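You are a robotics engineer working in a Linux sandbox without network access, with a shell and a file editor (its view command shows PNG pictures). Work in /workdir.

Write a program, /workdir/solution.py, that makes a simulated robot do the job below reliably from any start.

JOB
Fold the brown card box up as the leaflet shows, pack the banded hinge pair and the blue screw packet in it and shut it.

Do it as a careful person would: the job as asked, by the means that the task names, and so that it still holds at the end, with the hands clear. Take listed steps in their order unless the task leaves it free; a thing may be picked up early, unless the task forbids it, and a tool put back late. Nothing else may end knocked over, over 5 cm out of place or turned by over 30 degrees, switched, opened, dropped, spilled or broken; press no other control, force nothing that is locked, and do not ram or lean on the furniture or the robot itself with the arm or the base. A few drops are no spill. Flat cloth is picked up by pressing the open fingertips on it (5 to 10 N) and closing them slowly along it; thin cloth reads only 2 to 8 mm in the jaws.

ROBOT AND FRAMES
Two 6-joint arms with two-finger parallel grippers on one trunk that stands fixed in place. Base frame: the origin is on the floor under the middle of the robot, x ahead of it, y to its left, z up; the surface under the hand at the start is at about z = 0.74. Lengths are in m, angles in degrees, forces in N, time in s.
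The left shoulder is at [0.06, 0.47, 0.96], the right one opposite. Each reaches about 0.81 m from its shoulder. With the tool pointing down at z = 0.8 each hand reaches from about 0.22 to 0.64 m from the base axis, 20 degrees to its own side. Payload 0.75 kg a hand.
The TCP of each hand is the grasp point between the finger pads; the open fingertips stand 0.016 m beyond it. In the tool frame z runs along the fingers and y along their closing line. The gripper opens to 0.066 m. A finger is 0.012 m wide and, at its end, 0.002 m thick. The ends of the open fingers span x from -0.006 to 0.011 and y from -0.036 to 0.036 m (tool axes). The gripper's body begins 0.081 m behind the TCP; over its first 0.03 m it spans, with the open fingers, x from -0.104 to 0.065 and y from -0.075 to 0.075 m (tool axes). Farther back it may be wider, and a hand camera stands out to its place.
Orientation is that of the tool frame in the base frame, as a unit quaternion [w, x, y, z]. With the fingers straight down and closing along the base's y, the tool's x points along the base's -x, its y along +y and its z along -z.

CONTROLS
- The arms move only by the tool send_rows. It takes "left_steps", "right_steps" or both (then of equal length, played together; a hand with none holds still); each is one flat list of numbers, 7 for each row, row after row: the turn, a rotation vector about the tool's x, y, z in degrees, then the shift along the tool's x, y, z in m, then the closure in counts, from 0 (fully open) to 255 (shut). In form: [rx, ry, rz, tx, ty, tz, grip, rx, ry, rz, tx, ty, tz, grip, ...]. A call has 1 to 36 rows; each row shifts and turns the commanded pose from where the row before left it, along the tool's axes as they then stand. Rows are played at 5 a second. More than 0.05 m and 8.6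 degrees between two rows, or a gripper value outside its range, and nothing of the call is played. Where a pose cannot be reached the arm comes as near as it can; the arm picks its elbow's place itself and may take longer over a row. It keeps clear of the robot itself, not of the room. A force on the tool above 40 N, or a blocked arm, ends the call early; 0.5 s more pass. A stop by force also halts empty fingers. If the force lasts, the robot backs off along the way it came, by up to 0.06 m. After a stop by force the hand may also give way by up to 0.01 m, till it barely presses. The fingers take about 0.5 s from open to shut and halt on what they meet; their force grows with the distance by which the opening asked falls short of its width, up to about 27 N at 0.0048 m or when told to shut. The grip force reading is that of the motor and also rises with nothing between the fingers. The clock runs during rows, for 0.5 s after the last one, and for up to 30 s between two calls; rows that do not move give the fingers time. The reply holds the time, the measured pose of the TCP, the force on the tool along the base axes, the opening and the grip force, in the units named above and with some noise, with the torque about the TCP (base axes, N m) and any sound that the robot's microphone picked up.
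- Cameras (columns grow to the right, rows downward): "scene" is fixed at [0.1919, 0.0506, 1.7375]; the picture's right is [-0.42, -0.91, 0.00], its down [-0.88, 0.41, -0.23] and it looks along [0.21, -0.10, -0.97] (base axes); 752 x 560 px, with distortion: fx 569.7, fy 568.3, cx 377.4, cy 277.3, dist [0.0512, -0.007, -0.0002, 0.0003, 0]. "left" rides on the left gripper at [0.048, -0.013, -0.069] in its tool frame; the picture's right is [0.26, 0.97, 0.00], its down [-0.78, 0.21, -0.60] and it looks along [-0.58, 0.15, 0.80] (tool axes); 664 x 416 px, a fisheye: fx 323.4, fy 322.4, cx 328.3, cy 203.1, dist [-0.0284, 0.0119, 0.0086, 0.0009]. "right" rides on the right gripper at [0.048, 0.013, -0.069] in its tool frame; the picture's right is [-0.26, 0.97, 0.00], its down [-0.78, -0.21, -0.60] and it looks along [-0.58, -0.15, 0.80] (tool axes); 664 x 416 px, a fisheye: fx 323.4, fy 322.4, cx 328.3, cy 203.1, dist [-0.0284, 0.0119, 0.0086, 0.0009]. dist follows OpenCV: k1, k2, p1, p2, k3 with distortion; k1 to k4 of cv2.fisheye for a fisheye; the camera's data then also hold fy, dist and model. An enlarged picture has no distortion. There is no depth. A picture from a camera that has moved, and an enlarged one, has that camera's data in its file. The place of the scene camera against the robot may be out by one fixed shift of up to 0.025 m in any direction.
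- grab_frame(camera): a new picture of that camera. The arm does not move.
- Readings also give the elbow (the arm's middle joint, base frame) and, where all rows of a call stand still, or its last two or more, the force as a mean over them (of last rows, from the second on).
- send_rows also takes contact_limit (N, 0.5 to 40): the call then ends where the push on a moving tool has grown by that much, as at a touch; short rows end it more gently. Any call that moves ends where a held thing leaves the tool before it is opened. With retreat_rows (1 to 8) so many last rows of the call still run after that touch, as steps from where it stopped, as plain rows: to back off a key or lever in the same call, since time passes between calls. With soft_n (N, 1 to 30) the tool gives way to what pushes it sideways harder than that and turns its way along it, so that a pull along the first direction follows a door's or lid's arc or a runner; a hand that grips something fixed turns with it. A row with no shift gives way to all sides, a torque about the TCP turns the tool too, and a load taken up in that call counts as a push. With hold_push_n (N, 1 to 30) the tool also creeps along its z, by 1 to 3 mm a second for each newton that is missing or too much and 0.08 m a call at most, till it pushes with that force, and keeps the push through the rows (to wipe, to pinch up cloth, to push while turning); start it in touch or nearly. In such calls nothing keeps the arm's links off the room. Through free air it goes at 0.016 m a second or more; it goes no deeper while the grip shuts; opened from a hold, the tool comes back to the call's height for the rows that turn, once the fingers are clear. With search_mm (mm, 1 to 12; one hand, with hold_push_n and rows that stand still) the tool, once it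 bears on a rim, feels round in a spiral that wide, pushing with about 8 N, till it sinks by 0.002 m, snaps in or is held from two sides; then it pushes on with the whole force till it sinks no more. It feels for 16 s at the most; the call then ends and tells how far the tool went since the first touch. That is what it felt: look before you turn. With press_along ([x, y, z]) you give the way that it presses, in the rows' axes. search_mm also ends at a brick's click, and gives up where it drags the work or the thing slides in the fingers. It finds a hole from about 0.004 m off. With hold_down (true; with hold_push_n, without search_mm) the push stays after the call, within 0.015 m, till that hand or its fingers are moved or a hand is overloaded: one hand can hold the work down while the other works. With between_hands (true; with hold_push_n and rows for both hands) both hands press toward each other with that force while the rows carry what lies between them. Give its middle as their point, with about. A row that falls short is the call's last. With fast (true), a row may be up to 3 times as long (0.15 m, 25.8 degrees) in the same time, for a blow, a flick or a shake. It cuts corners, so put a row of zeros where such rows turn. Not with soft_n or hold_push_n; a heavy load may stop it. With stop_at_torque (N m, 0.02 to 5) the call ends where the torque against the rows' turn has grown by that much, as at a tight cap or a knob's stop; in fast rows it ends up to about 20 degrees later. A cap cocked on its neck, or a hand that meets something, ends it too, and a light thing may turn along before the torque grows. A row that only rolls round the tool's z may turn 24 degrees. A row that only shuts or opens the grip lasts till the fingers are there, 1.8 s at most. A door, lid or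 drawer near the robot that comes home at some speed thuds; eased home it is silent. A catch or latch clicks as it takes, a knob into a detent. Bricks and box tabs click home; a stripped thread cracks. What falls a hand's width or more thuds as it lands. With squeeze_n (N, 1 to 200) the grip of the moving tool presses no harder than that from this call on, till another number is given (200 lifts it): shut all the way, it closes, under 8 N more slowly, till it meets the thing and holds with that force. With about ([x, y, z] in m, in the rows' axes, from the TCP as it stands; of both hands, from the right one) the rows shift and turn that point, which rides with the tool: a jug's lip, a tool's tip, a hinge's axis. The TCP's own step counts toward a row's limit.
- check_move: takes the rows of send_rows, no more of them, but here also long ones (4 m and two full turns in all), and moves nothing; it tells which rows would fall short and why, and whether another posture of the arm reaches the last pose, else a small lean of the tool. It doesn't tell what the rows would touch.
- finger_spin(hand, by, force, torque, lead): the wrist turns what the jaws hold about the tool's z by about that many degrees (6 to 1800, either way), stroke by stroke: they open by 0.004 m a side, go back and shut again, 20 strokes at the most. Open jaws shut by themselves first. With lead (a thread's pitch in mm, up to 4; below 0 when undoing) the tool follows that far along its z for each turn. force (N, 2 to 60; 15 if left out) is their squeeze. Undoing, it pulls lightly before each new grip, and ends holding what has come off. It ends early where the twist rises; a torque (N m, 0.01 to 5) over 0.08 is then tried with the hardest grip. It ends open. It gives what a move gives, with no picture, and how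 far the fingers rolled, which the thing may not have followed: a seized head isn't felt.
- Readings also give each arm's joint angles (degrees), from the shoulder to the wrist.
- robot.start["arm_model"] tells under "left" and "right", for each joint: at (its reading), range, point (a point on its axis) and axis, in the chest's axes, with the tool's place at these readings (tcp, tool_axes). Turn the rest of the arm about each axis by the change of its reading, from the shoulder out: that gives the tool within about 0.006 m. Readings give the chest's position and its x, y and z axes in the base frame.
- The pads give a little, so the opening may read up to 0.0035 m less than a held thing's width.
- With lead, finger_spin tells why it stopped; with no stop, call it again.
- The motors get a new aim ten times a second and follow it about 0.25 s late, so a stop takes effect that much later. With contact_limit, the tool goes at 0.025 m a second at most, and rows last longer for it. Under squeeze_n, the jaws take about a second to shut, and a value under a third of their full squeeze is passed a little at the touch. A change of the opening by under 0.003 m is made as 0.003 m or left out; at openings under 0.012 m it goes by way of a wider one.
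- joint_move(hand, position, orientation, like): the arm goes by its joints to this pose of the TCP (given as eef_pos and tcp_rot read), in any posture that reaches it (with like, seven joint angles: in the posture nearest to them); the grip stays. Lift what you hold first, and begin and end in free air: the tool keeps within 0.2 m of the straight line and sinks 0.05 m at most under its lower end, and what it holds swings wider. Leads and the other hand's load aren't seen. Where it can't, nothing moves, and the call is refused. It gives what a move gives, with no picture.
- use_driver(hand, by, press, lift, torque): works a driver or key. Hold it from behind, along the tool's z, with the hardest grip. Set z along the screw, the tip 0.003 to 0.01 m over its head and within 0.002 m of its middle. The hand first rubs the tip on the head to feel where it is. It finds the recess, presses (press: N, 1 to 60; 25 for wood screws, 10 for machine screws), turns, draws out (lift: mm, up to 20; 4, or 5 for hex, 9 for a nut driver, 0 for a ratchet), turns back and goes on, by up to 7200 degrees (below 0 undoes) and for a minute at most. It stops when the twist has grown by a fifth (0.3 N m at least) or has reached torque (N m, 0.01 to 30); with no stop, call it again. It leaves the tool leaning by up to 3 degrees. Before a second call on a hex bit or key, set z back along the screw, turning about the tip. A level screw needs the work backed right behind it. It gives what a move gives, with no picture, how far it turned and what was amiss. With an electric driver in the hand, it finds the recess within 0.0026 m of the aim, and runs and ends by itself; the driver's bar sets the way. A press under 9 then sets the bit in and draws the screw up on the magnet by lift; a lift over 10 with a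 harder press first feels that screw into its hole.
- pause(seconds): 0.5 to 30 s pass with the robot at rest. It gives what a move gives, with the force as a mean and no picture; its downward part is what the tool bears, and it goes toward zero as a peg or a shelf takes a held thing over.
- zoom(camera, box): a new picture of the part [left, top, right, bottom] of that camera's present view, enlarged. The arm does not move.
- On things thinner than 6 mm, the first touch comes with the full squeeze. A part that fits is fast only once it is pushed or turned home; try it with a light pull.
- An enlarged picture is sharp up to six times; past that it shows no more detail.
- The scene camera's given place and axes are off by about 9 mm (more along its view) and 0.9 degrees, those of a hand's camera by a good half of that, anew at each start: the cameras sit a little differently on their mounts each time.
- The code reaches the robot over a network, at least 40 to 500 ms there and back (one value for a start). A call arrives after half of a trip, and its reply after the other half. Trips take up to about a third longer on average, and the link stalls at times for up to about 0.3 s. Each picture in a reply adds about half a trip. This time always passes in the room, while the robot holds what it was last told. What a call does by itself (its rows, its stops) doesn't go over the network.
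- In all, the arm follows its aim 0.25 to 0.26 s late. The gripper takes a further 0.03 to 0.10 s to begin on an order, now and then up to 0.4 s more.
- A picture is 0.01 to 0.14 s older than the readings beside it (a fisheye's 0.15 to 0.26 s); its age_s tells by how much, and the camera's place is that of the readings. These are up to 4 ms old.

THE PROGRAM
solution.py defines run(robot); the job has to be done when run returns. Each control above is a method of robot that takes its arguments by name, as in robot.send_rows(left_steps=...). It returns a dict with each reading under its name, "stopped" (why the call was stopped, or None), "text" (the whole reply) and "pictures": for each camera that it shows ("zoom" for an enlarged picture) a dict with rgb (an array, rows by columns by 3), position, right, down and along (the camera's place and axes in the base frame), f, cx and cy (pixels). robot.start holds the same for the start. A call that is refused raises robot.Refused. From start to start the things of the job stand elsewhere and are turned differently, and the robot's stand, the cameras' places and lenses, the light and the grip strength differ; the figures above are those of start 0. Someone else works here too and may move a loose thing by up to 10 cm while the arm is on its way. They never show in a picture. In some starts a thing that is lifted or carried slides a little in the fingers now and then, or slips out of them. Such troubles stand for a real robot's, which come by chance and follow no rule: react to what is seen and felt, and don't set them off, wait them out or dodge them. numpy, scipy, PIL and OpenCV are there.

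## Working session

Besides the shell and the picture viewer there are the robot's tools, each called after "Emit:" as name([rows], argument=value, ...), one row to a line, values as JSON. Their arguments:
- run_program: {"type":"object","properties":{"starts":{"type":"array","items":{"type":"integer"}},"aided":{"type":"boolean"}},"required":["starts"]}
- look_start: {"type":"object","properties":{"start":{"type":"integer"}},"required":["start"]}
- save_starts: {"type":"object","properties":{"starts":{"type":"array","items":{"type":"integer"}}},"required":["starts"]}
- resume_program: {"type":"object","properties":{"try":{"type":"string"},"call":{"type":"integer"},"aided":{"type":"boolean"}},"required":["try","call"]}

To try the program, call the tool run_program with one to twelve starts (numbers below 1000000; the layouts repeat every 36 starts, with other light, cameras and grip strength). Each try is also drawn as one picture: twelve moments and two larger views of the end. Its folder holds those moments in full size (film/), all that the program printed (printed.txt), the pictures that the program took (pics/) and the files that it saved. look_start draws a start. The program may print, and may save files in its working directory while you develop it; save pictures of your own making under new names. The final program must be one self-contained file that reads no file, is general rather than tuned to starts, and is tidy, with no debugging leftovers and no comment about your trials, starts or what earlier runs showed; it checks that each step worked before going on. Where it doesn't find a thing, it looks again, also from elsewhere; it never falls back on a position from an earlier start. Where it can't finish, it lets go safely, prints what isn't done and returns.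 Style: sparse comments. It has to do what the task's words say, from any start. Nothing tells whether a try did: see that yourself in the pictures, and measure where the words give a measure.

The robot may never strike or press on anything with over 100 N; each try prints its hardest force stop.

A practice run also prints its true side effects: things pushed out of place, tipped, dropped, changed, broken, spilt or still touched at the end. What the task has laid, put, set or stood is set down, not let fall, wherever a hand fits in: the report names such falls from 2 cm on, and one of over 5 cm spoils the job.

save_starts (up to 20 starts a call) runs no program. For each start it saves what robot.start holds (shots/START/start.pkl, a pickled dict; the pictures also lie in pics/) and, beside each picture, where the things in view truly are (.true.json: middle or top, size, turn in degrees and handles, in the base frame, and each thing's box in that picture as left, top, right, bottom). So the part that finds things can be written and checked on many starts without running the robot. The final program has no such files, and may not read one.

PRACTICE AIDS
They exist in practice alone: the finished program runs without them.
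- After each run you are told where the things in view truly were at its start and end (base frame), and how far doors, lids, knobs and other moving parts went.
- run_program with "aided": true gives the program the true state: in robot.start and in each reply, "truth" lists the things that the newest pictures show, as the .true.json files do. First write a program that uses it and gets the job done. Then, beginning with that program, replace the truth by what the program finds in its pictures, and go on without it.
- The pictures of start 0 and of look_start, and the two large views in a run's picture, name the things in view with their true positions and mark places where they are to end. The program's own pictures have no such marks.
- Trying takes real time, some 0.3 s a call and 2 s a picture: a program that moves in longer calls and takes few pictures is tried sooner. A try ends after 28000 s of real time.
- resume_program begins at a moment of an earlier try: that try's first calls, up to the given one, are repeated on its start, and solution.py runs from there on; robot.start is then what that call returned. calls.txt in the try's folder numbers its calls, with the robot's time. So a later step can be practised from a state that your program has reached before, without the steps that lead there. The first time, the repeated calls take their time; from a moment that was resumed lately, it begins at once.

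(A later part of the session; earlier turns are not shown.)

View /tmp/a.png

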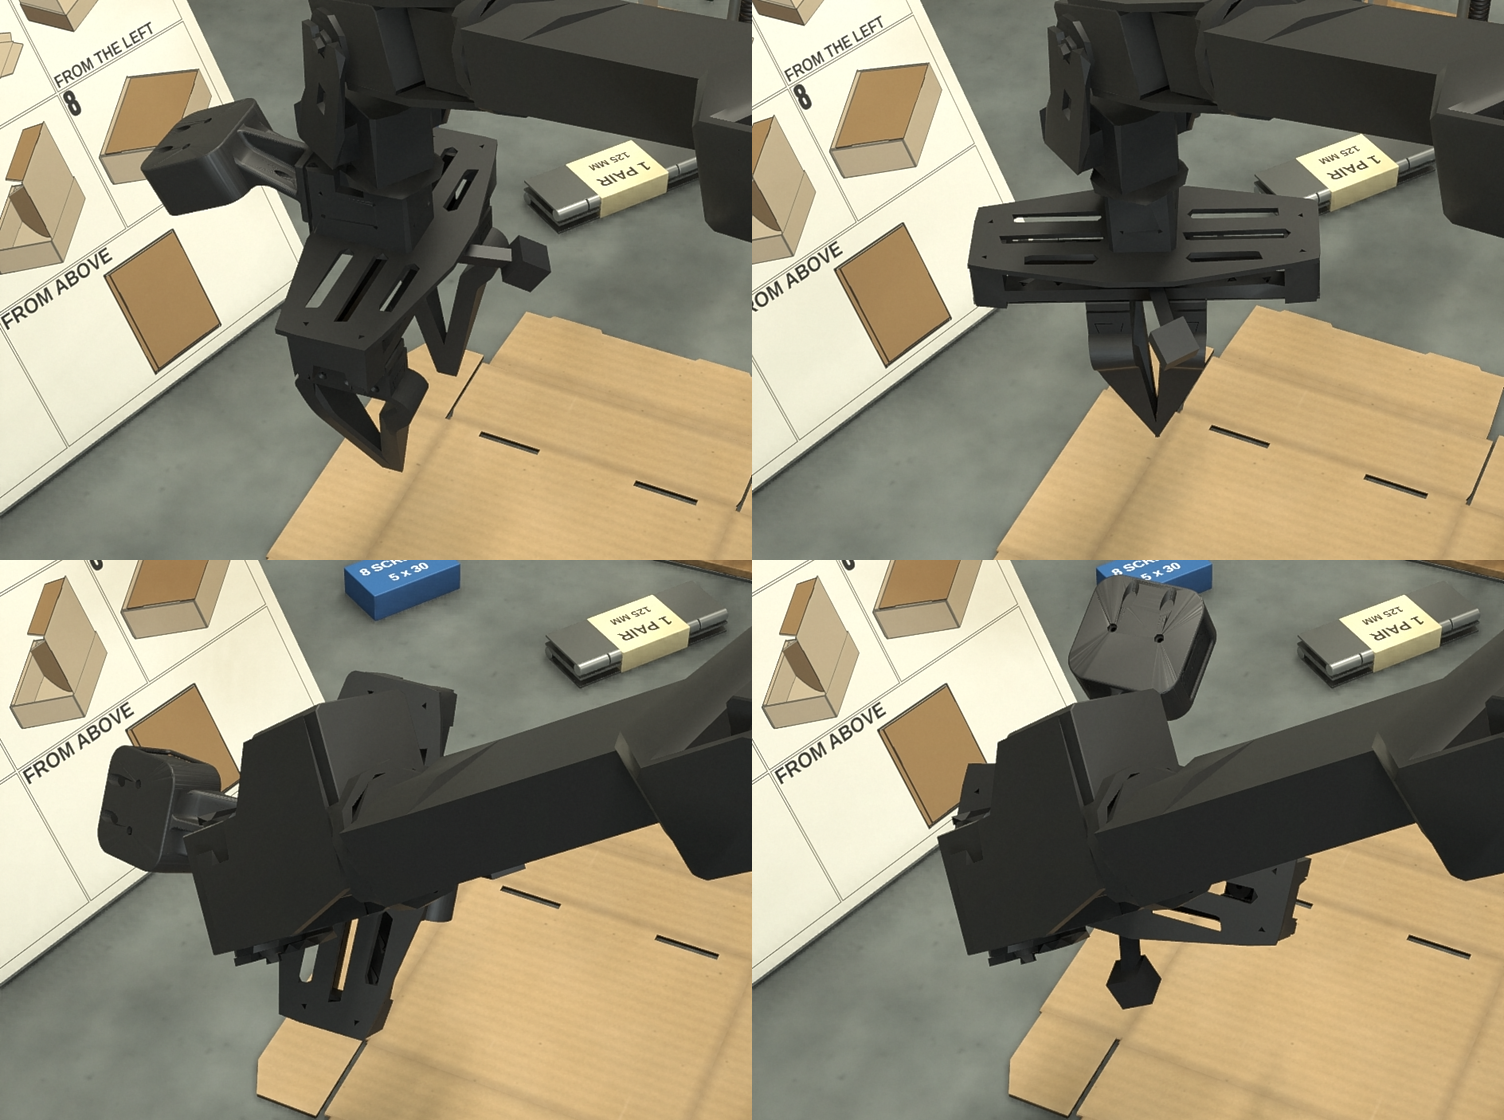

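```bash
mkdir -p /workdir/src /workdir/dev; cd /workdir; cat > dev/base.py <<'E'
import numpy as np, cv2, pickle, time, json
from scipy.spatial.transform import Rotation as Rot
np.set_printoptions(precision=4,suppress=True,linewidth=220)
def rx(a): return Rot.from_euler('x',a,degrees=True).as_matrix()
def ry(a): return Rot.from_euler('y',a,degrees=True).as_matrix()
def rz(a): return Rot.from_euler('z',a,degrees=True).as_matrix()
def rv(R): return np.degrees(Rot.from_matrix(R).as_rotvec())
def er(v): return Rot.from_rotvec(np.radians(v)).as_matrix()
DOWN=np.diag([-1.,1,-1])
CT=np.array([[0,0,1.],[0,1,0],[-1,0,0]])
SG={'left':-1,'right':1}
L1=0.3059;A1=11.23;L2=0.3;L3=0.1997
def shoulder(h): return np.array([0.06,-0.47*SG[h],0.96])
def fk(h,q,full=False):
    s=SG[h];A=rz(s*q[0]);S=shoulder(h)
    E=S+A@ry(q[1]+A1)@[0,0,L1]
    F=A@ry(q[1]+q[2]-90);W=E+F[:,0]*L2
    G=F@rx(s*q[3]);H=G@ry(q[4]);R=H@rx(s*q[5])@CT
    p=W+R[:,2]*L3
    if full:
        ax=[np.array([0,0,s*1.]),A[:,1],A[:,1],s*F[:,0],G[:,1],s*H[:,0]];pt=[S,S,E,W,W,W]
        J=np.array([np.r_[np.cross(a,p-o),a] for a,o in zip(ax,pt)]).T
        return p,R,J,E,W
    return p,R
def ik(h,p,R,like=None):
    s=SG[h];w=p-R[:,2]*L3-shoulder(h)
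    az=np.degrees(np.arctan2(w[1],w[0]));r=np.hypot(w[0],w[1]);d=np.hypot(r,w[2])
    if d>L1+L2: return None
    a=np.degrees(np.arccos((L1*L1+d*d-L2*L2)/(2*L1*d)));b=np.degrees(np.arccos((L1*L1+L2*L2-d*d)/(2*L1*L2)))
    q2=np.degrees(np.arctan2(r,w[2]))-a-A1;q3=180-b+A1
    M=(rz(az)@ry(q2+q3-90)).T@R@CT.T
    q5=np.degrees(np.arccos(np.clip(M[0,0],-1,1)));q4=np.degrees(np.arctan2(M[1,0],-M[2,0]));q6=np.degrees(np.arctan2(M[0,1],M[0,2]))
    c=[np.array([s*az,q2,q3,s*q4,q5,s*q6]),np.array([s*az,q2,q3,s*((q4+360)%360-180),-q5,s*((q6+360)%360-180)])]
    return c[0] if like is None else min(c,key=lambda x:np.abs(x-like).sum())
def pose(r,h):
    q=r[h+'_tcp_rot']; return np.array(r[h+'_eef_pos']),Rot.from_quat([q[1],q[2],q[3],q[0]]).as_matrix()
def joints(r,h): return np.delete(np.array(r[h+'_joint angles']),2)
def rays(c,uv):
    uv=np.asarray(uv,float).reshape(-1,1,2);K=np.array([[c['f'],0,c['cx']],[0,c.get('fy',c['f']),c['cy']],[0,0,1]])
    if c.get('model')=='fisheye': n=cv2.fisheye.undistortPoints(uv,K,np.array(c['dist'],float))
    else: n=cv2.undistortPoints(uv,K,np.array(c.get('dist',np.zeros(5)),float))
    n=n.reshape(-1,2);return np.c_[n,np.ones(len(n))]
def camR(c):
    U,_,V=np.linalg.svd(np.array([c['right'],c['down'],c['along']]).T);return U@V
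def pix(c,d):
    if c.get('model')=='fisheye':
        r=np.hypot(d[...,0],d[...,1])+1e-12;t=np.arctan2(r,d[...,2]);k=c['dist'];t2=t*t
        s=t*(1+t2*(k[0]+t2*(k[1]+t2*(k[2]+t2*k[3]))))/r;x=d[...,0]*s;y=d[...,1]*s
    else:
        x=d[...,0]/d[...,2];y=d[...,1]/d[...,2]
        if 'dist' in c:
            k=c['dist'];r2=x*x+y*y;s=1+r2*(k[0]+r2*(k[1]+r2*k[4]))
            x,y=x*s+2*k[2]*x*y+k[3]*(r2+2*x*x),y*s+k[2]*(r2+2*y*y)+2*k[3]*x*y
    return np.stack([c['cx']+c['f']*x,c['cy']+c.get('fy',c['f'])*y],-1)
def proj(c,P): return pix(c,(np.asarray(P)-c['position'])@camR(c))
def truth(r): return {t['name'].replace('brown card box ',''):t for t in r['truth']}
PIV={'back wall':(0,71.6),'left back ear':(-112.2,68.2),'left side':(-86.5,0),'lid':(0,121.6),'left lid wing':(-82,188.4),'front wall':(0,-71.6),'right back ear':(112.2,68.2),'left front ear':(-112.2,-68.2),'right side':(86.5,0),'wall top':(0,-121.7),'inner wall':(0,-128.3),'right front ear':(112.2,-68.2),'lid flap':(0,254.5),'right lid wing':(82,188.4)}
def true_box(things,flat=True):
    T={t['name'].replace('brown card box ',''):t for t in things}
    A=[(0,0)];B=[T['brown card box']['centre'][:2]]
    for n,v in PIV.items():
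        if n in T and (flat or n in('back wall','front wall','left side','right side')): A.append(v);B.append(T[n]['pivot'][:2])
    A=np.array(A)/1000;B=np.array(B);a=A-A.mean(0);b=B-B.mean(0)
    yaw=np.degrees(np.arctan2((a[:,0]*b[:,1]-a[:,1]*b[:,0]).sum(),(a*b).sum())) if len(A)>2 else T['brown card box']['yaw']
    R=rz(yaw);return np.r_[B.mean(0)-R[:2,:2]@A.mean(0),0.74],R,yaw
class Rob:
    def __init__(s,robot):
        s.r=robot;s.last=robot.start;s.cmd={h:pose(robot.start,h) for h in SG};s.g={h:0 for h in SG};s.log=[];s.pics=[]
    def rows(s,h,path):
        p,R=s.cmd[h];out=[]
        for p1,R1,g in path:
            out+=list(rv(R.T@R1))+list(R.T@(p1-p))+[g];p,R=p1,R1
        s.cmd[h]=(p,R);s.g[h]=g;return [float(x) for x in out]
    def play(s,paths,**k):
        n=max(len(v) for v in paths.values())
        for v in paths.values(): v+=[v[-1]]*(n-len(v))
        for i in range(0,n,36):
            r=s.r.send_rows(**{h+'_steps':s.rows(h,v[i:i+36]) for h,v in paths.items()},**k);s.last=r
            s.log.append(dict(cmd=dict(s.cmd),g=dict(s.g),r={a:b for a,b in r.items() if a not in('pictures','text')}))
            if r['stopped']: print('STOP',r['stopped']);break
        return r
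    def line(s,h,p1,R1=None,g=None,v=0.03,w=7,n=1,frm=None):
        p,R=frm or s.cmd[h];p1=np.array(p1,float);R1=R if R1 is None else R1;g=s.g[h] if g is None else g
        d=rv(R.T@R1);n=max(n,int(np.ceil(max(np.linalg.norm(p1-p)/v,np.linalg.norm(d)/w))))
        return [(p+(p1-p)*t,R@er(d*t),g) for t in np.arange(1,n+1)/n]
    def go(s,h,p1,R1=None,g=None,v=0.03,w=7,n=1,**k): return s.play({h:s.line(h,p1,R1,g,v,w,n)},**k)
    def shot(s,cam,tag=''):
        r=s.r.grab_frame(camera=cam);c=r['pictures'][cam];s.pics.append(dict(cam=cam,tag=tag,c=c,r={a:b for a,b in s.last.items() if a not in('pictures','text')},truth=r.get('truth')));return c
    def zoom(s,P,half=63,tag='',cam='scene'):
        u,v=proj(s.r.start['pictures']['scene'],P)
        r=s.r.zoom(camera=cam,box=[int(u-half),int(v-half*.745),int(u+half),int(v+half*.745)]);c=r['pictures']['zoom']
        s.pics.append(dict(cam='zoom',tag=tag,c=c,r={a:b for a,b in s.last.items() if a not in('pictures','text')},truth=r.get('truth')));return c
    def save(s): pickle.dump(dict(log=s.log,pics=s.pics,start=s.r.start),open('data.pkl','wb'))
E
python3 - <<'E'
import sys;sys.path.insert(0,'/workdir/dev')
from base import *
for i in (0,1,33,35):
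    s=pickle.load(open(f'/workdir/shots/{i}/start.pkl','rb'))
    print(s['chest position'],s['pictures']['scene']['position'])
    for h in SG:
        q=np.delete(s['arm_model'][h]['at'],2);p,R=fk(h,q);p0,R0=pose(s,h)
        print(h,(p-p0)*1000,rv(R.T@R0),ik(h,p0,R0)-q, s['arm_model'][h]['point'][1])
        c=s['pictures'][h];print('   ',R0.T@(c['position']-p0),(R0.T@camR(c)).T.ravel(),c['f'],c['cx'],c['cy'])
E
cat > solution.py <<'E'
import sys;sys.path.insert(0,'/workdir/dev')
from base import *
def run(robot):
    b=Rob(robot)
    c,R,yaw=true_box(robot.start['truth'])
    b.play({'left':b.line('left',[0.2,0.6,1.05]),'right':b.line('right',[0.3,-0.4,1.05])})
    b.shot('scene')
    for P in [(0,0.06)]: b.zoom(c+R@[P[0],P[1],0],170,'all')
    for x in(-0.07,0.07):
        for y in(-0.12,0,0.12,0.24): b.zoom(c+R@[x,y,0],63,'part')
    b.go('left',[0.35,0.25,0.95],DOWN)
    rng=np.random.default_rng(0)
    for i in range(26):
        h='left' if i<16 else 'right'
        if i==16: b.go('left',[0.3,0.45,1.0],DOWN); b.go('right',[0.33,-0.1,0.97],DOWN)
        while 1:
            P=c+R@[rng.uniform(-.05,.1),rng.uniform(-.1,.12),rng.uniform(.07,.16)]
            Q=er([rng.uniform(-45,45),rng.uniform(-35,15),0])@rz(rng.uniform(-80,80))@DOWN
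            q=ik(h,P,Q)
            if q is not None and abs(q[3])<80 and 15<q[4]<115 and abs(q[5])<160 and q[1]<65 and q[2]>35 and P[0]<0.42: break
        b.go(h,P,Q,g=[0,255,128][i%3]);b.r.pause(seconds=0.5);b.go(h,P,Q)
        b.shot(h)
    b.save()
E
```

```text
[0.0, -0.0001, 0.9599] [0.1919 0.0506 1.7375]
left [-0.0443 -0.1307  0.0148] [ 0.0714 -0.1137  0.0034] [ 0.0066 -0.1133  0.1808 -0.0481 -0.1928  0.0049] [0.06, 0.47, 0.0]
    [ 0.0481 -0.0127 -0.0688] [ 0.2565  0.9666 -0.0002 -0.775   0.2055 -0.5976 -0.5776  0.1534  0.8018] 323.4 328.3 203.1
right [-0.0371  0.0876  0.0832] [ 0.0747 -0.0886  0.003 ] [ 0.0427 -0.0175  0.0398 -0.1141 -0.0395  0.0473] [0.06, -0.47, 0.0]
    [ 0.0473  0.0131 -0.0689] [-0.2571  0.9664 -0.0009 -0.7749 -0.2067 -0.5973 -0.5774 -0.1529  0.802 ] 323.4 328.3 203.1
[0.0001, -0.0, 0.9599] [0.17   0.7131 1.4404]
left [-0.0311 -0.1289  0.0645] [-0.0251  0.0313  0.0008] [-0.019   0.006   0.0041  0.0144  0.0273 -0.0183] [0.06, 0.47, 0.0]
    [ 0.0477 -0.013  -0.0689] [ 0.2572  0.9664  0.0029 -0.7735  0.2076 -0.5989 -0.5793  0.1517  0.8008] 323.4 328.3 203.1
right [-0.1066 -0.0128  0.3425] [ 0.0637 -0.0387  0.0068] [ 0.0265  0.0399  0.0099 -0.0747 -0.0363  0.0492] [0.06, -0.47, 0.0]
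    [ 0.0482  0.0124 -0.0692] [-0.2567  0.9665  0.0003 -0.7746 -0.2056 -0.5982 -0.5781 -0.1538  0.8014] 323.4 328.3 203.1
[0.0001, 0.0001, 0.9599] [-0.1801  1.3805  1.7236]
left [-0.0549  0.0168 -0.0332] [ 0.0634 -0.0804 -0.0255] [ 0.0012 -0.061   0.0894 -0.0105 -0.1302  0.0289] [0.06, 0.47, 0.0]
    [ 0.0479 -0.0124 -0.0686] [ 0.2559  0.9667 -0.001  -0.7758  0.2047 -0.5969 -0.5768  0.1535  0.8023] 323.4 328.3 203.1
right [-0.1917 -0.034  -0.1307] [ 0.056  -0.0507 -0.0232] [ 0.0182  0.0358 -0.0749 -0.0745  0.0505 -0.002 ] [0.06, -0.47, 0.0]
    [ 0.0472  0.0126 -0.0687] [-0.2575  0.9663 -0.0015 -0.7749 -0.2074 -0.5971 -0.5773 -0.1526  0.8022] 323.4 328.3 203.1
[-0.0002, -0.0, 0.96] [ 0.1136 -0.1395  1.9022]
left [-0.0064 -0.0964  0.1061] [-0.027  -0.1419 -0.0887] [ 0.0407 -0.0692  0.1076 -0.1018 -0.1442  0.1572] [0.06, 0.47, 0.0]
    [ 0.0483 -0.0125 -0.0684] [ 0.2556  0.9668  0.0016 -0.7764  0.2063 -0.5956 -0.5761  0.151   0.8033] 323.4 328.3 203.1
right [-0.0714 -0.3081  0.2519] [-0.0635  0.0495 -0.0175] [ 0.03    0.0497 -0.012   0.0359  0.0361 -0.0007] [0.06, -0.47, 0.0]
    [ 0.0449  0.0115 -0.0655] [-0.2567  0.9665  0.002  -0.7743 -0.2044 -0.5989 -0.5784 -0.1553  0.8009] 323.4 328.3 203.1
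```

Emit:
run_program(starts=[25], aided=true)

```text
start 25: the program ran to its end; ended at 132 s after 118 calls; force stops 0; side effects: none; picture: runs/005_start25/film.png
truly, at the start (base frame, m): brown card box middle [0.354, 0.162, 0.741], turned 1.0 degrees; banded hinge pair middle [0.326, -0.119, 0.749], turned -51.0 degrees; brown card box inside top [0.354, 0.164, 0.743], turned 1.0 degrees; blue screw packet middle [0.49, -0.056, 0.751], turned 145.0 degrees; steel rod middle [0.337, -0.268, 0.809], turned -90.0 degrees; brown card box back wall middle [0.352, 0.259, 0.741], turned to -0.0 degrees (shut 90.0, open 0.0); brown card box inner wall middle [0.358, 0.009, 0.741], turned to -0.0 degrees (shut 90.0, open 0.0); brown card box right back ear middle [0.463, 0.261, 0.741], turned to 0.0 degrees (shut 90.0, open 0.0); brown card box right side middle [0.466, 0.164, 0.741], turned to -0.0 degrees (shut 90.0, open 0.0); brown card box wall top middle [0.357, 0.037, 0.741], turned to -0.0 degrees (shut 90.0, open 0.0); lugged wing middle [0.405, -0.304, 0.805], turned 90.0 degrees; brown card box front wall middle [0.356, 0.065, 0.741], turned to -0.0 degrees (shut 90.0, open 0.0); brown card box lid middle [0.35, 0.35, 0.741], turned to -0.0 degrees (shut 90.0, open 0.0); brass finial middle [0.274, -0.268, 0.769], turned -90.0 degrees; brown card box right lid wing middle [0.451, 0.355, 0.741], turned to 0.0 degrees (shut 90.0, open 0.0); brown card box left front ear middle [0.245, 0.062, 0.741], turned to -0.0 degrees (shut 90.0, open 0.0)
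truly, at the end (base frame, m): brown card box middle [0.354, 0.162, 0.741], turned 1.0 degrees; banded hinge pair middle [0.326, -0.119, 0.749], turned -51.0 degrees; brown card box inside top [0.354, 0.164, 0.743], turned 1.0 degrees; blue screw packet middle [0.49, -0.056, 0.751], turned 145.0 degrees; brown card box front wall middle [0.356, 0.065, 0.741], turned to -0.0 degrees (shut 90.0, open 0.0); brown card box right side middle [0.466, 0.164, 0.741], turned to -0.0 degrees (shut 90.0, open 0.0); brown card box wall top middle [0.357, 0.037, 0.741], turned to -0.0 degrees (shut 90.0, open 0.0); brown card box right front ear middle [0.468, 0.067, 0.741], turned to -0.0 degrees (shut 90.0, open 0.0); brown card box inner wall middle [0.358, 0.009, 0.741], turned to -0.0 degrees (shut 90.0, open 0.0); brown card box back wall middle [0.352, 0.259, 0.741], turned to -0.0 degrees (shut 90.0, open 0.0); brown card box left side middle [0.243, 0.159, 0.741], turned to -0.0 degrees (shut 90.0, open 0.0); brown card box left front ear middle [0.245, 0.062, 0.741], turned to -0.0 degrees (shut 90.0, open 0.0); brown card box right back ear middle [0.463, 0.261, 0.741], turned to 0.0 degrees (shut 90.0, open 0.0); brown card box left back ear middle [0.24, 0.255, 0.741], turned to 0.0 degrees (shut 90.0, open 0.0); brown card box lid flap middle [0.348, 0.437, 0.741], turned to 0.0 degrees (shut 90.0, open 0.0); brown card box lid middle [0.35, 0.35, 0.741], turned to -0.0 degrees (shut 90.0, open 0.0)
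truly, parts that move: brown card box back wall turns from 90 (shut) to 0 (open) degrees: -0 at the start, -0 to -0 on the way, -0 at the end; brown card box inner wall turns from 90 (shut) to 0 (open) degrees: -0 at the start, -0 to -0 on the way, -0 at the end; brown card box right back ear turns from 90 (shut) to 0 (open) degrees: 0 at the start, 0 to 0 on the way, 0 at the end; brown card box right side turns from 90 (shut) to 0 (open) degrees: -0 at the start, -0 to -0 on the way, -0 at the end; brown card box wall top turns from 90 (shut) to 0 (open) degrees: -0 at the start, -0 to -0 on the way, -0 at the end; brown card box front wall turns from 90 (shut) to 0 (open) degrees: -0 at the start, -0 to -0 on the way, -0 at the end; brown card box lid turns from 90 (shut) to 0 (open) degrees: -0 at the start, -0 to -0 on the way, -0 at the end; brown card box right lid wing turns from 90 (shut) to 0 (open) degrees: 0 at the start, 0 to 0 on the way, 0 at the end
```

```bash
cd /workdir; cat > dev/t1.py <<'E'
import sys;sys.path.insert(0,'/workdir/dev')
from base import *
D=pickle.load(open('runs/005_start25/data.pkl','rb'))
c,R,yaw=true_box(D['start']['truth']);print(c,yaw)
S=4
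xs,ys=np.meshgrid(np.arange(-150*S,150*S)/S/1000,np.arange(-190*S,310*S)/S/1000,indexing='ij')
P=c+np.stack([xs,ys,0*xs+0.003],-1)@R.T
acc=np.zeros(P.shape);w=np.zeros(P.shape[:2])
for p in D['pics']:
    if p['cam']=='zoom':
        uv=proj(p['c'],P).astype(np.float32);im=cv2.remap(p['c']['rgb'],uv[...,0],uv[...,1],cv2.INTER_LINEAR)
        m=(uv[...,0]>2)&(uv[...,0]<748)&(uv[...,1]>2)&(uv[...,1]<556);k=1 if p['tag']=='part' else 1e-3
        acc+=im*m[...,None]*k;w+=m*k
im=(acc/(w[...,None]+1e-9)).astype(np.uint8)
cv2.imwrite('/tmp/rect.png',im[...,::-1])
ims=[p['c']['rgb'][...,::-1] for p in D['pics'] if p['cam'] in SG]
cv2.imwrite('/tmp/a.png',np.vstack([np.hstack([ims[i] for i in r]) for r in [(0,1,2),(16,17,18)]]))
E
python3 dev/t1.py
```

```text
[0.3543 0.1617 0.74  ] 1.3515302921818058
```

View /tmp/rect.png

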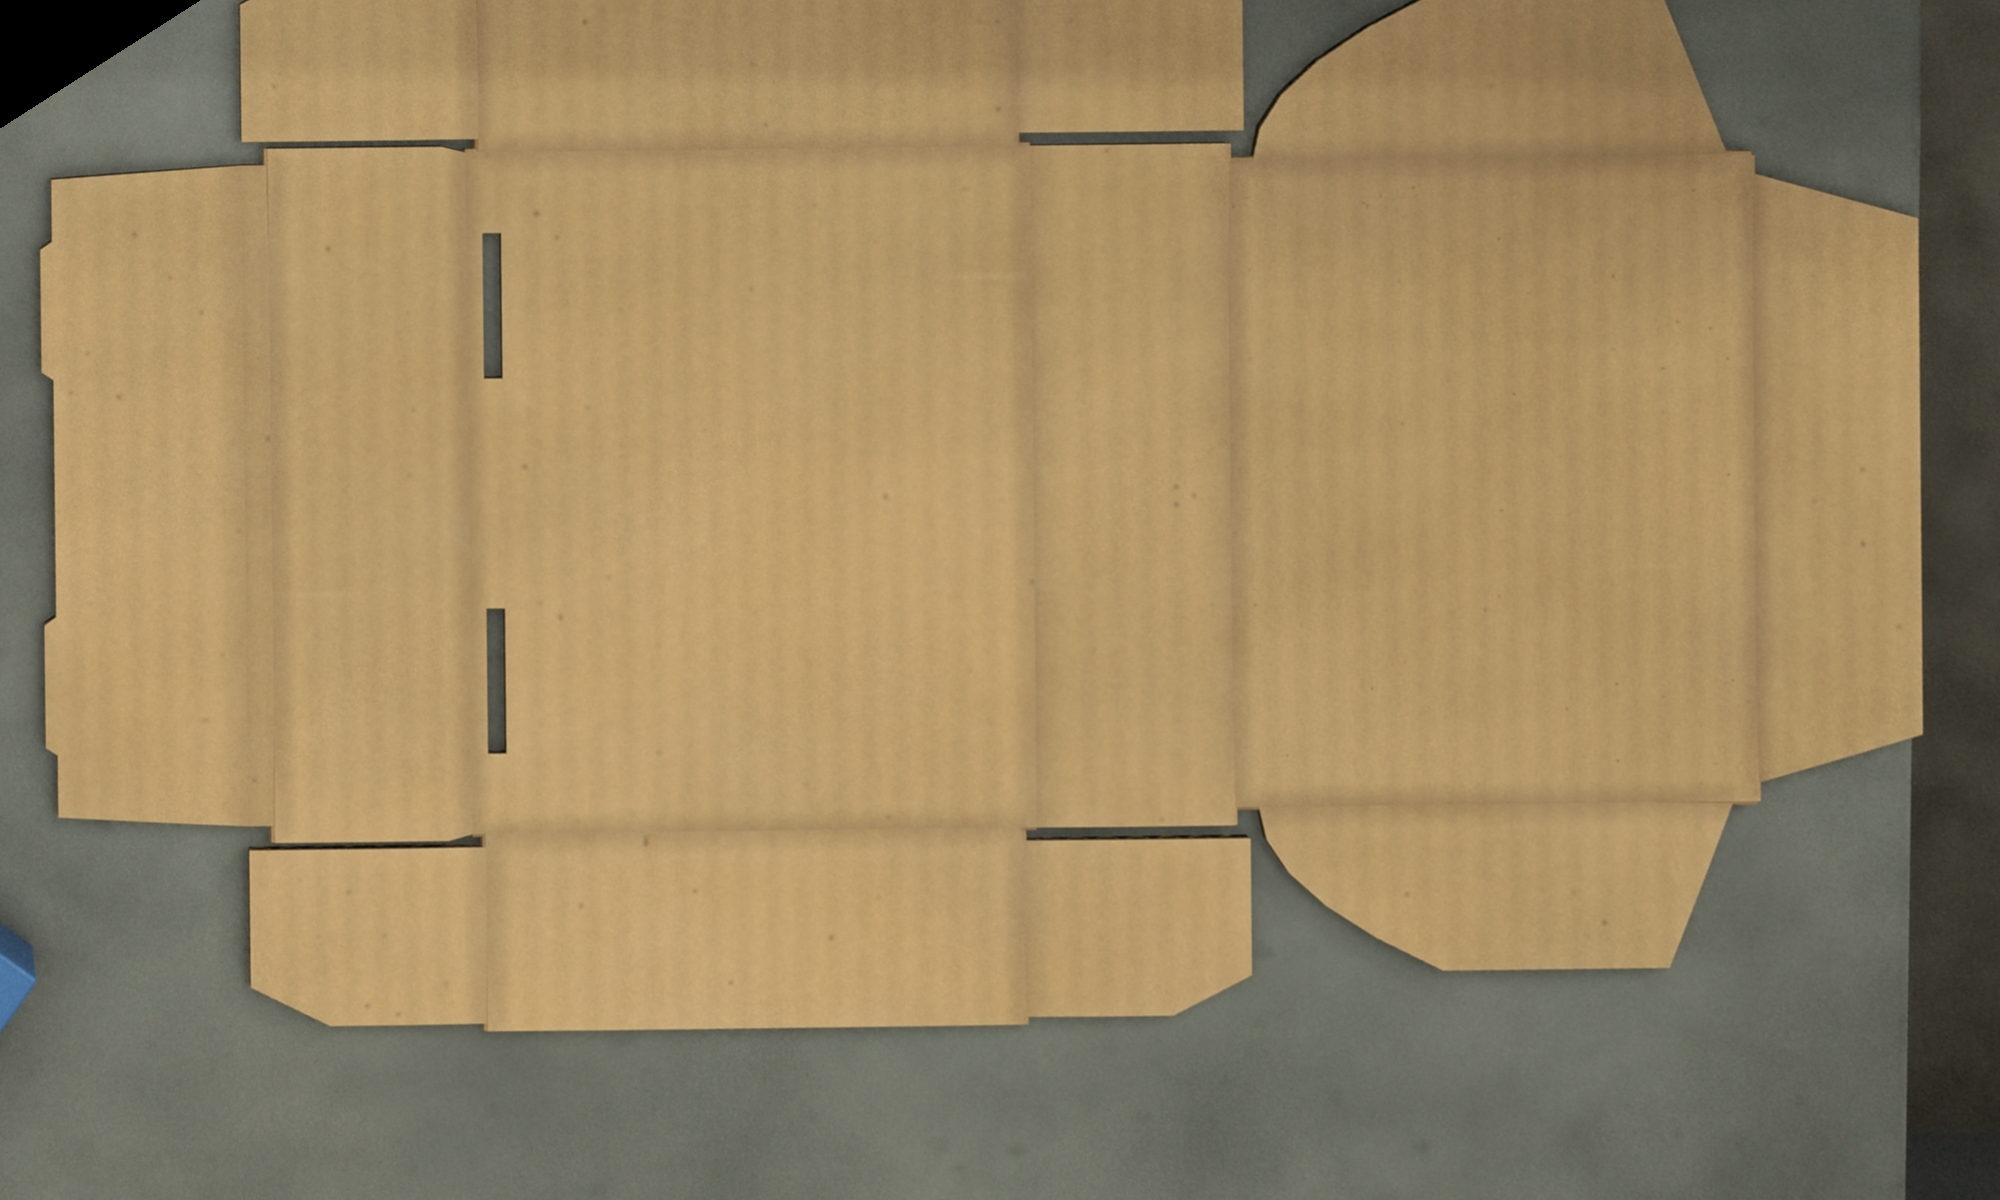

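View /tmp/a.png

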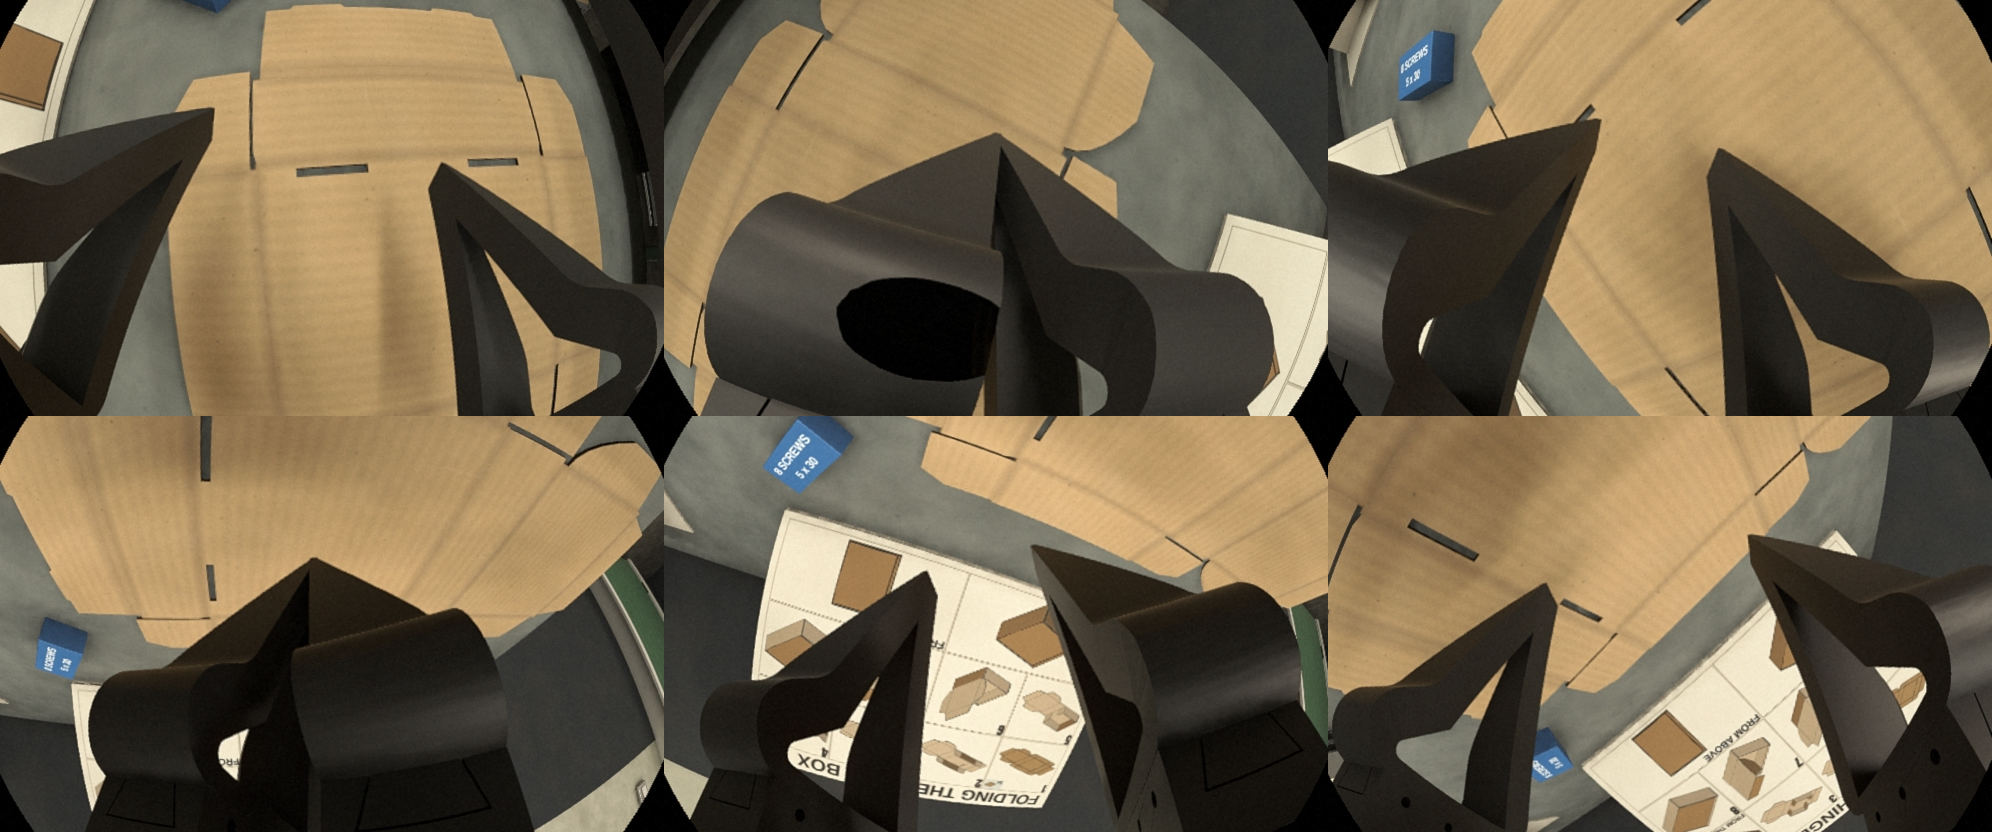

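```bash
cd /workdir; cat > dev/t2.py <<'E'
import numpy as np
from scipy.optimize import least_squares
# name: (top px, bottom px, known x, known y)
P={'inner tip':((52,179),(59,817),None,None),'tab a':((51,241),(58,755),None,None),'tab b':((40,249),(46,748),None,None),'tab c':((42,373),(44,625),None,None),'tab d':((53,380),(56,617),None,None),
'walltop':((264,164),(271,827),None,-121.7),'front top':((265,149),(272,842),None,-121.7),'front k':((442,147),(450,841),None,None),'front b':((465,151),(472,836),None,-71.6),
'fear tip':((241,142),(249,849),None,None),'fear2':(None,(251,988),None,None),'fear3':(None,(331,1026),None,None),'fear4':(None,(485,1024),None,-68.2),'fear0':((475,140),(483,847),None,-68.2),
'side f':(None,(485,1031),136.6,-68.2),'side b':(None,(1028,1024),136.6,68.2),'bear4':(None,(1028,1017),None,68.2),'bear3':(None,(1174,1015),None,None),'bear2':(None,(1252,975),None,None),'bear tip':((1243,131),(1250,838),None,None),'bear0':((1019,133),(1027,839),None,68.2),
'back b':((1029,143.5),(1036,828),None,71.6),'back top':((1230,143),(1237,824),None,121.6),'lid0':((1231,157),(1237,808),82,121.6),'lid1':((1754,152),(1760,801),82,254.5),
'w0':((1253,156),(1260,810),None,None),'w1':((1258,127),(1266,840),None,None),'w2':((1281,94),(1289,873),None,None),'w3':((1318,61),(1327,906),None,None),'w4':(None,(1379,938),None,None),'w5':(None,(1443,970),None,None),'w6':(None,(1670,967),None,None),'w7':((1725,150),(1732,804),None,None),
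'flap0':((1755,174),(1760,782),None,254.5),'flap1':((1918,218),(1922,735),None,None),
'slot a':((483,233),(489,753),None,None),'slot b':((501,233),(506,753),None,None),'slot c':((484,378),(487,608),None,None),'slot d':((502,378),(505,608),None,None)}
def m(h,u):
    u=(np.array(u)-[752,490])/4;v=np.r_[h,1].reshape(3,3)@[u[1],u[0],1];return v[:2]/v[2]
def res(h):
    r=[]
    for t,b,x,y in P.values():
        B=m(h,b)
        if t: T=m(h,t);r+=[T[0]+B[0],T[1]-B[1]]
        if x: r.append(B[0]-x)
        if y: r.append(B[1]-y)
    return r
s=least_squares(res,[1,0,0,0,1,0,0,0],x_scale=[1,1,100,1,1,100,1e-3,1e-3]);print(np.std(s.fun))
print('; '.join(f"{n} {np.round((m(s.x,b)+(m(s.x,t)*[-1,1] if t else m(s.x,b)))/2,1)}" for n,(t,b,x,y) in P.items()))
E
python3 dev/t2.py
cat > solution.py <<'E'
import sys;sys.path.insert(0,'/workdir/dev')
from base import *
def run(robot):
    b=Rob(robot)
    C=robot.start['pictures']['scene']['position'];print(C)
    b.play({'left':b.line('left',[0.3,0.45,1.05]),'right':b.line('right',[0.3,-0.4,1.05])})
    P=np.array([0.42,0.1,1.05]);d=P-C;d/=np.linalg.norm(d)
    z=np.array([0.6,-0.8,0]);z-=d*(d@z);z/=np.linalg.norm(z)
    for k,(ang,g) in enumerate([(0,0),(0,255),(90,0),(-90,255)]):
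        y=d;x=np.cross(y,z);R=np.array([x,y,z]).T@rz(ang+90)
        print(ik('left',P,R))
        b.go('left',P,R,g=g);b.go('left',P,R,n=3)
        p,Q=pose(b.last,'left')
        b.zoom(p-Q[:,2]*0.03,63,'f');b.zoom(p-Q[:,2]*0.13,150,'h');b.shot('left')
    b.save()
E
```

```text
0.23925278031398714
inner tip [  80.7 -174.9]; tab a [  65.  -175.1]; tab b [  63.1 -178. ]; tab c [  31.9 -178. ]; tab d [  30.  -175.1]; walltop [  83.9 -121.7]; front top [  87.7 -121.4]; front k [ 87.9 -76.8]; front b [ 86.7 -71.2]; fear tip [  89.5 -127.3]; fear2 [ 124.6 -127.2]; fear3 [ 134.5 -107.2]; fear4 [134.5 -68.5]; fear0 [ 89.5 -68.5]; side f [136.3 -68.5]; side b [136.5  68.4]; bear4 [134.7  68.4]; bear3 [134.7 105.3]; bear2 [124.8 125.2]; bear tip [ 89.8 125. ]; bear0 [89.6 68.6]; back b [86.9 71. ]; back top [ 86.5 121.7]; lid0 [ 82.7 121.9]; lid1 [ 82.6 254.4]; w0 [ 83.1 127.6]; w1 [ 90.6 129. ]; w2 [ 98.9 134.8]; w3 [107.3 144.3]; w4 [115.9 157.4]; w5 [124.2 173.5]; w6 [124.3 231.1]; w7 [ 83.2 247.1]; flap0 [ 77.3 254.5]; flap1 [ 65.8 295.7]; slot a [ 65.9 -66.8]; slot b [ 65.9 -62.4]; slot c [ 29.1 -66.9]; slot d [ 29.1 -62.4]
```

Emit:
run_program(starts=[25])

```text
start 25: the program ran to its end; ended at 22 s after 21 calls; force stops 0; side effects: none; picture: runs/006_start25/film.png
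truly, at the start (base frame, m): brown card box middle [0.354, 0.162, 0.741], turned 1.0 degrees; banded hinge pair middle [0.326, -0.119, 0.749], turned -51.0 degrees; brown card box inside top [0.354, 0.164, 0.743], turned 1.0 degrees; blue screw packet middle [0.49, -0.056, 0.751], turned 145.0 degrees; steel rod middle [0.337, -0.268, 0.809], turned -90.0 degrees; brown card box back wall middle [0.352, 0.259, 0.741], turned to -0.0 degrees (shut 90.0, open 0.0); brown card box inner wall middle [0.358, 0.009, 0.741], turned to -0.0 degrees (shut 90.0, open 0.0); brown card box right back ear middle [0.463, 0.261, 0.741], turned to 0.0 degrees (shut 90.0, open 0.0); brown card box right side middle [0.466, 0.164, 0.741], turned to -0.0 degrees (shut 90.0, open 0.0); brown card box wall top middle [0.357, 0.037, 0.741], turned to -0.0 degrees (shut 90.0, open 0.0); lugged wing middle [0.405, -0.304, 0.805], turned 90.0 degrees; brown card box front wall middle [0.356, 0.065, 0.741], turned to -0.0 degrees (shut 90.0, open 0.0); brown card box lid middle [0.35, 0.35, 0.741], turned to -0.0 degrees (shut 90.0, open 0.0); brass finial middle [0.274, -0.268, 0.769], turned -90.0 degrees; brown card box right lid wing middle [0.451, 0.355, 0.741], turned to 0.0 degrees (shut 90.0, open 0.0); brown card box left front ear middle [0.245, 0.062, 0.741], turned to -0.0 degrees (shut 90.0, open 0.0)
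truly, at the end (base frame, m): brown card box middle [0.354, 0.162, 0.741], turned 1.0 degrees; banded hinge pair middle [0.326, -0.119, 0.749], turned -51.0 degrees; brown card box inside top [0.354, 0.164, 0.743], turned 1.0 degrees; blue screw packet middle [0.49, -0.056, 0.751], turned 145.0 degrees; black coil spring middle [0.337, -0.328, 0.791], turned -90.0 degrees; steel rod middle [0.337, -0.268, 0.809], turned -90.0 degrees; lugged wing middle [0.405, -0.304, 0.805], turned 90.0 degrees; twin barrel middle [0.274, -0.52, 0.78], turned -90.0 degrees; brass tension collar middle [0.274, -0.328, 0.755], turned -90.0 degrees; brass finial middle [0.274, -0.268, 0.769], turned -90.0 degrees; brown card box back wall middle [0.352, 0.259, 0.741], turned to -0.0 degrees (shut 90.0, open 0.0); parts board middle [0.339, -0.298, 0.765], turned -90.0 degrees; brown card box right back ear middle [0.463, 0.261, 0.741], turned to 0.0 degrees (shut 90.0, open 0.0); brown card box right side middle [0.466, 0.164, 0.741], turned to -0.0 degrees (shut 90.0, open 0.0); brown card box lid middle [0.35, 0.35, 0.741], turned to -0.0 degrees (shut 90.0, open 0.0); brown card box right lid wing middle [0.451, 0.355, 0.741], turned to 0.0 degrees (shut 90.0, open 0.0)
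truly, parts that move: brown card box back wall turns from 90 (shut) to 0 (open) degrees: -0 at the start, -0 to -0 on the way, -0 at the end; brown card box inner wall turns from 90 (shut) to 0 (open) degrees: -0 at the start, -0 to -0 on the way, -0 at the end; brown card box right back ear turns from 90 (shut) to 0 (open) degrees: 0 at the start, 0 to 0 on the way, 0 at the end; brown card box right side turns from 90 (shut) to 0 (open) degrees: -0 at the start, -0 to -0 on the way, -0 at the end; brown card box wall top turns from 90 (shut) to 0 (open) degrees: -0 at the start, -0 to -0 on the way, -0 at the end; brown card box front wall turns from 90 (shut) to 0 (open) degrees: -0 at the start, -0 to -0 on the way, -0 at the end; brown card box lid turns from 90 (shut) to 0 (open) degrees: -0 at the start, -0 to -0 on the way, -0 at the end; brown card box right lid wing turns from 90 (shut) to 0 (open) degrees: 0 at the start, 0 to 0 on the way, 0 at the end
[ 0.0922 -0.0648  1.636 ]
[ 39.5199   9.7508 125.0957 158.8935  51.5714 163.0841]
[ 39.5199   9.7508 125.0957 158.8935  51.5714 163.0841]
[ 39.5199   9.7508 125.0957 158.8935  51.5714  73.0841]
[  39.5199    9.7508  125.0957  158.8935   51.5714 -106.9159]
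```

```bash
cd /workdir; cat > dev/t3.py <<'E'
import sys;sys.path.insert(0,'/workdir/dev')
from base import *
D=pickle.load(open('runs/006_start25/data.pkl','rb'))
out=[]
for p in D['pics']:
    if p['cam']=='zoom':
        im=(255*(p['c']['rgb'][:560,:,::-1]/255.)**0.6).astype(np.uint8).copy();P,R=pose(p['r'],'left')
        for ax,col in zip(range(3),[(0,0,255),(0,255,0),(255,0,0)]):
            for k in range(-10 if ax==2 else 0,3): cv2.circle(im,tuple(proj(p['c'],P+R[:,ax]*k*0.01).astype(int).tolist()),2,col,-1)
        out.append(im)
cv2.imwrite('/tmp/a.png',np.vstack([np.hstack(out[0:4:2]),np.hstack(out[4:8:2])]))
cv2.imwrite('/tmp/b.png',np.vstack([np.hstack(out[1:4:2]),np.hstack(out[5:8:2])]))
E
python3 dev/t3.py
```

```text
(no output)
```

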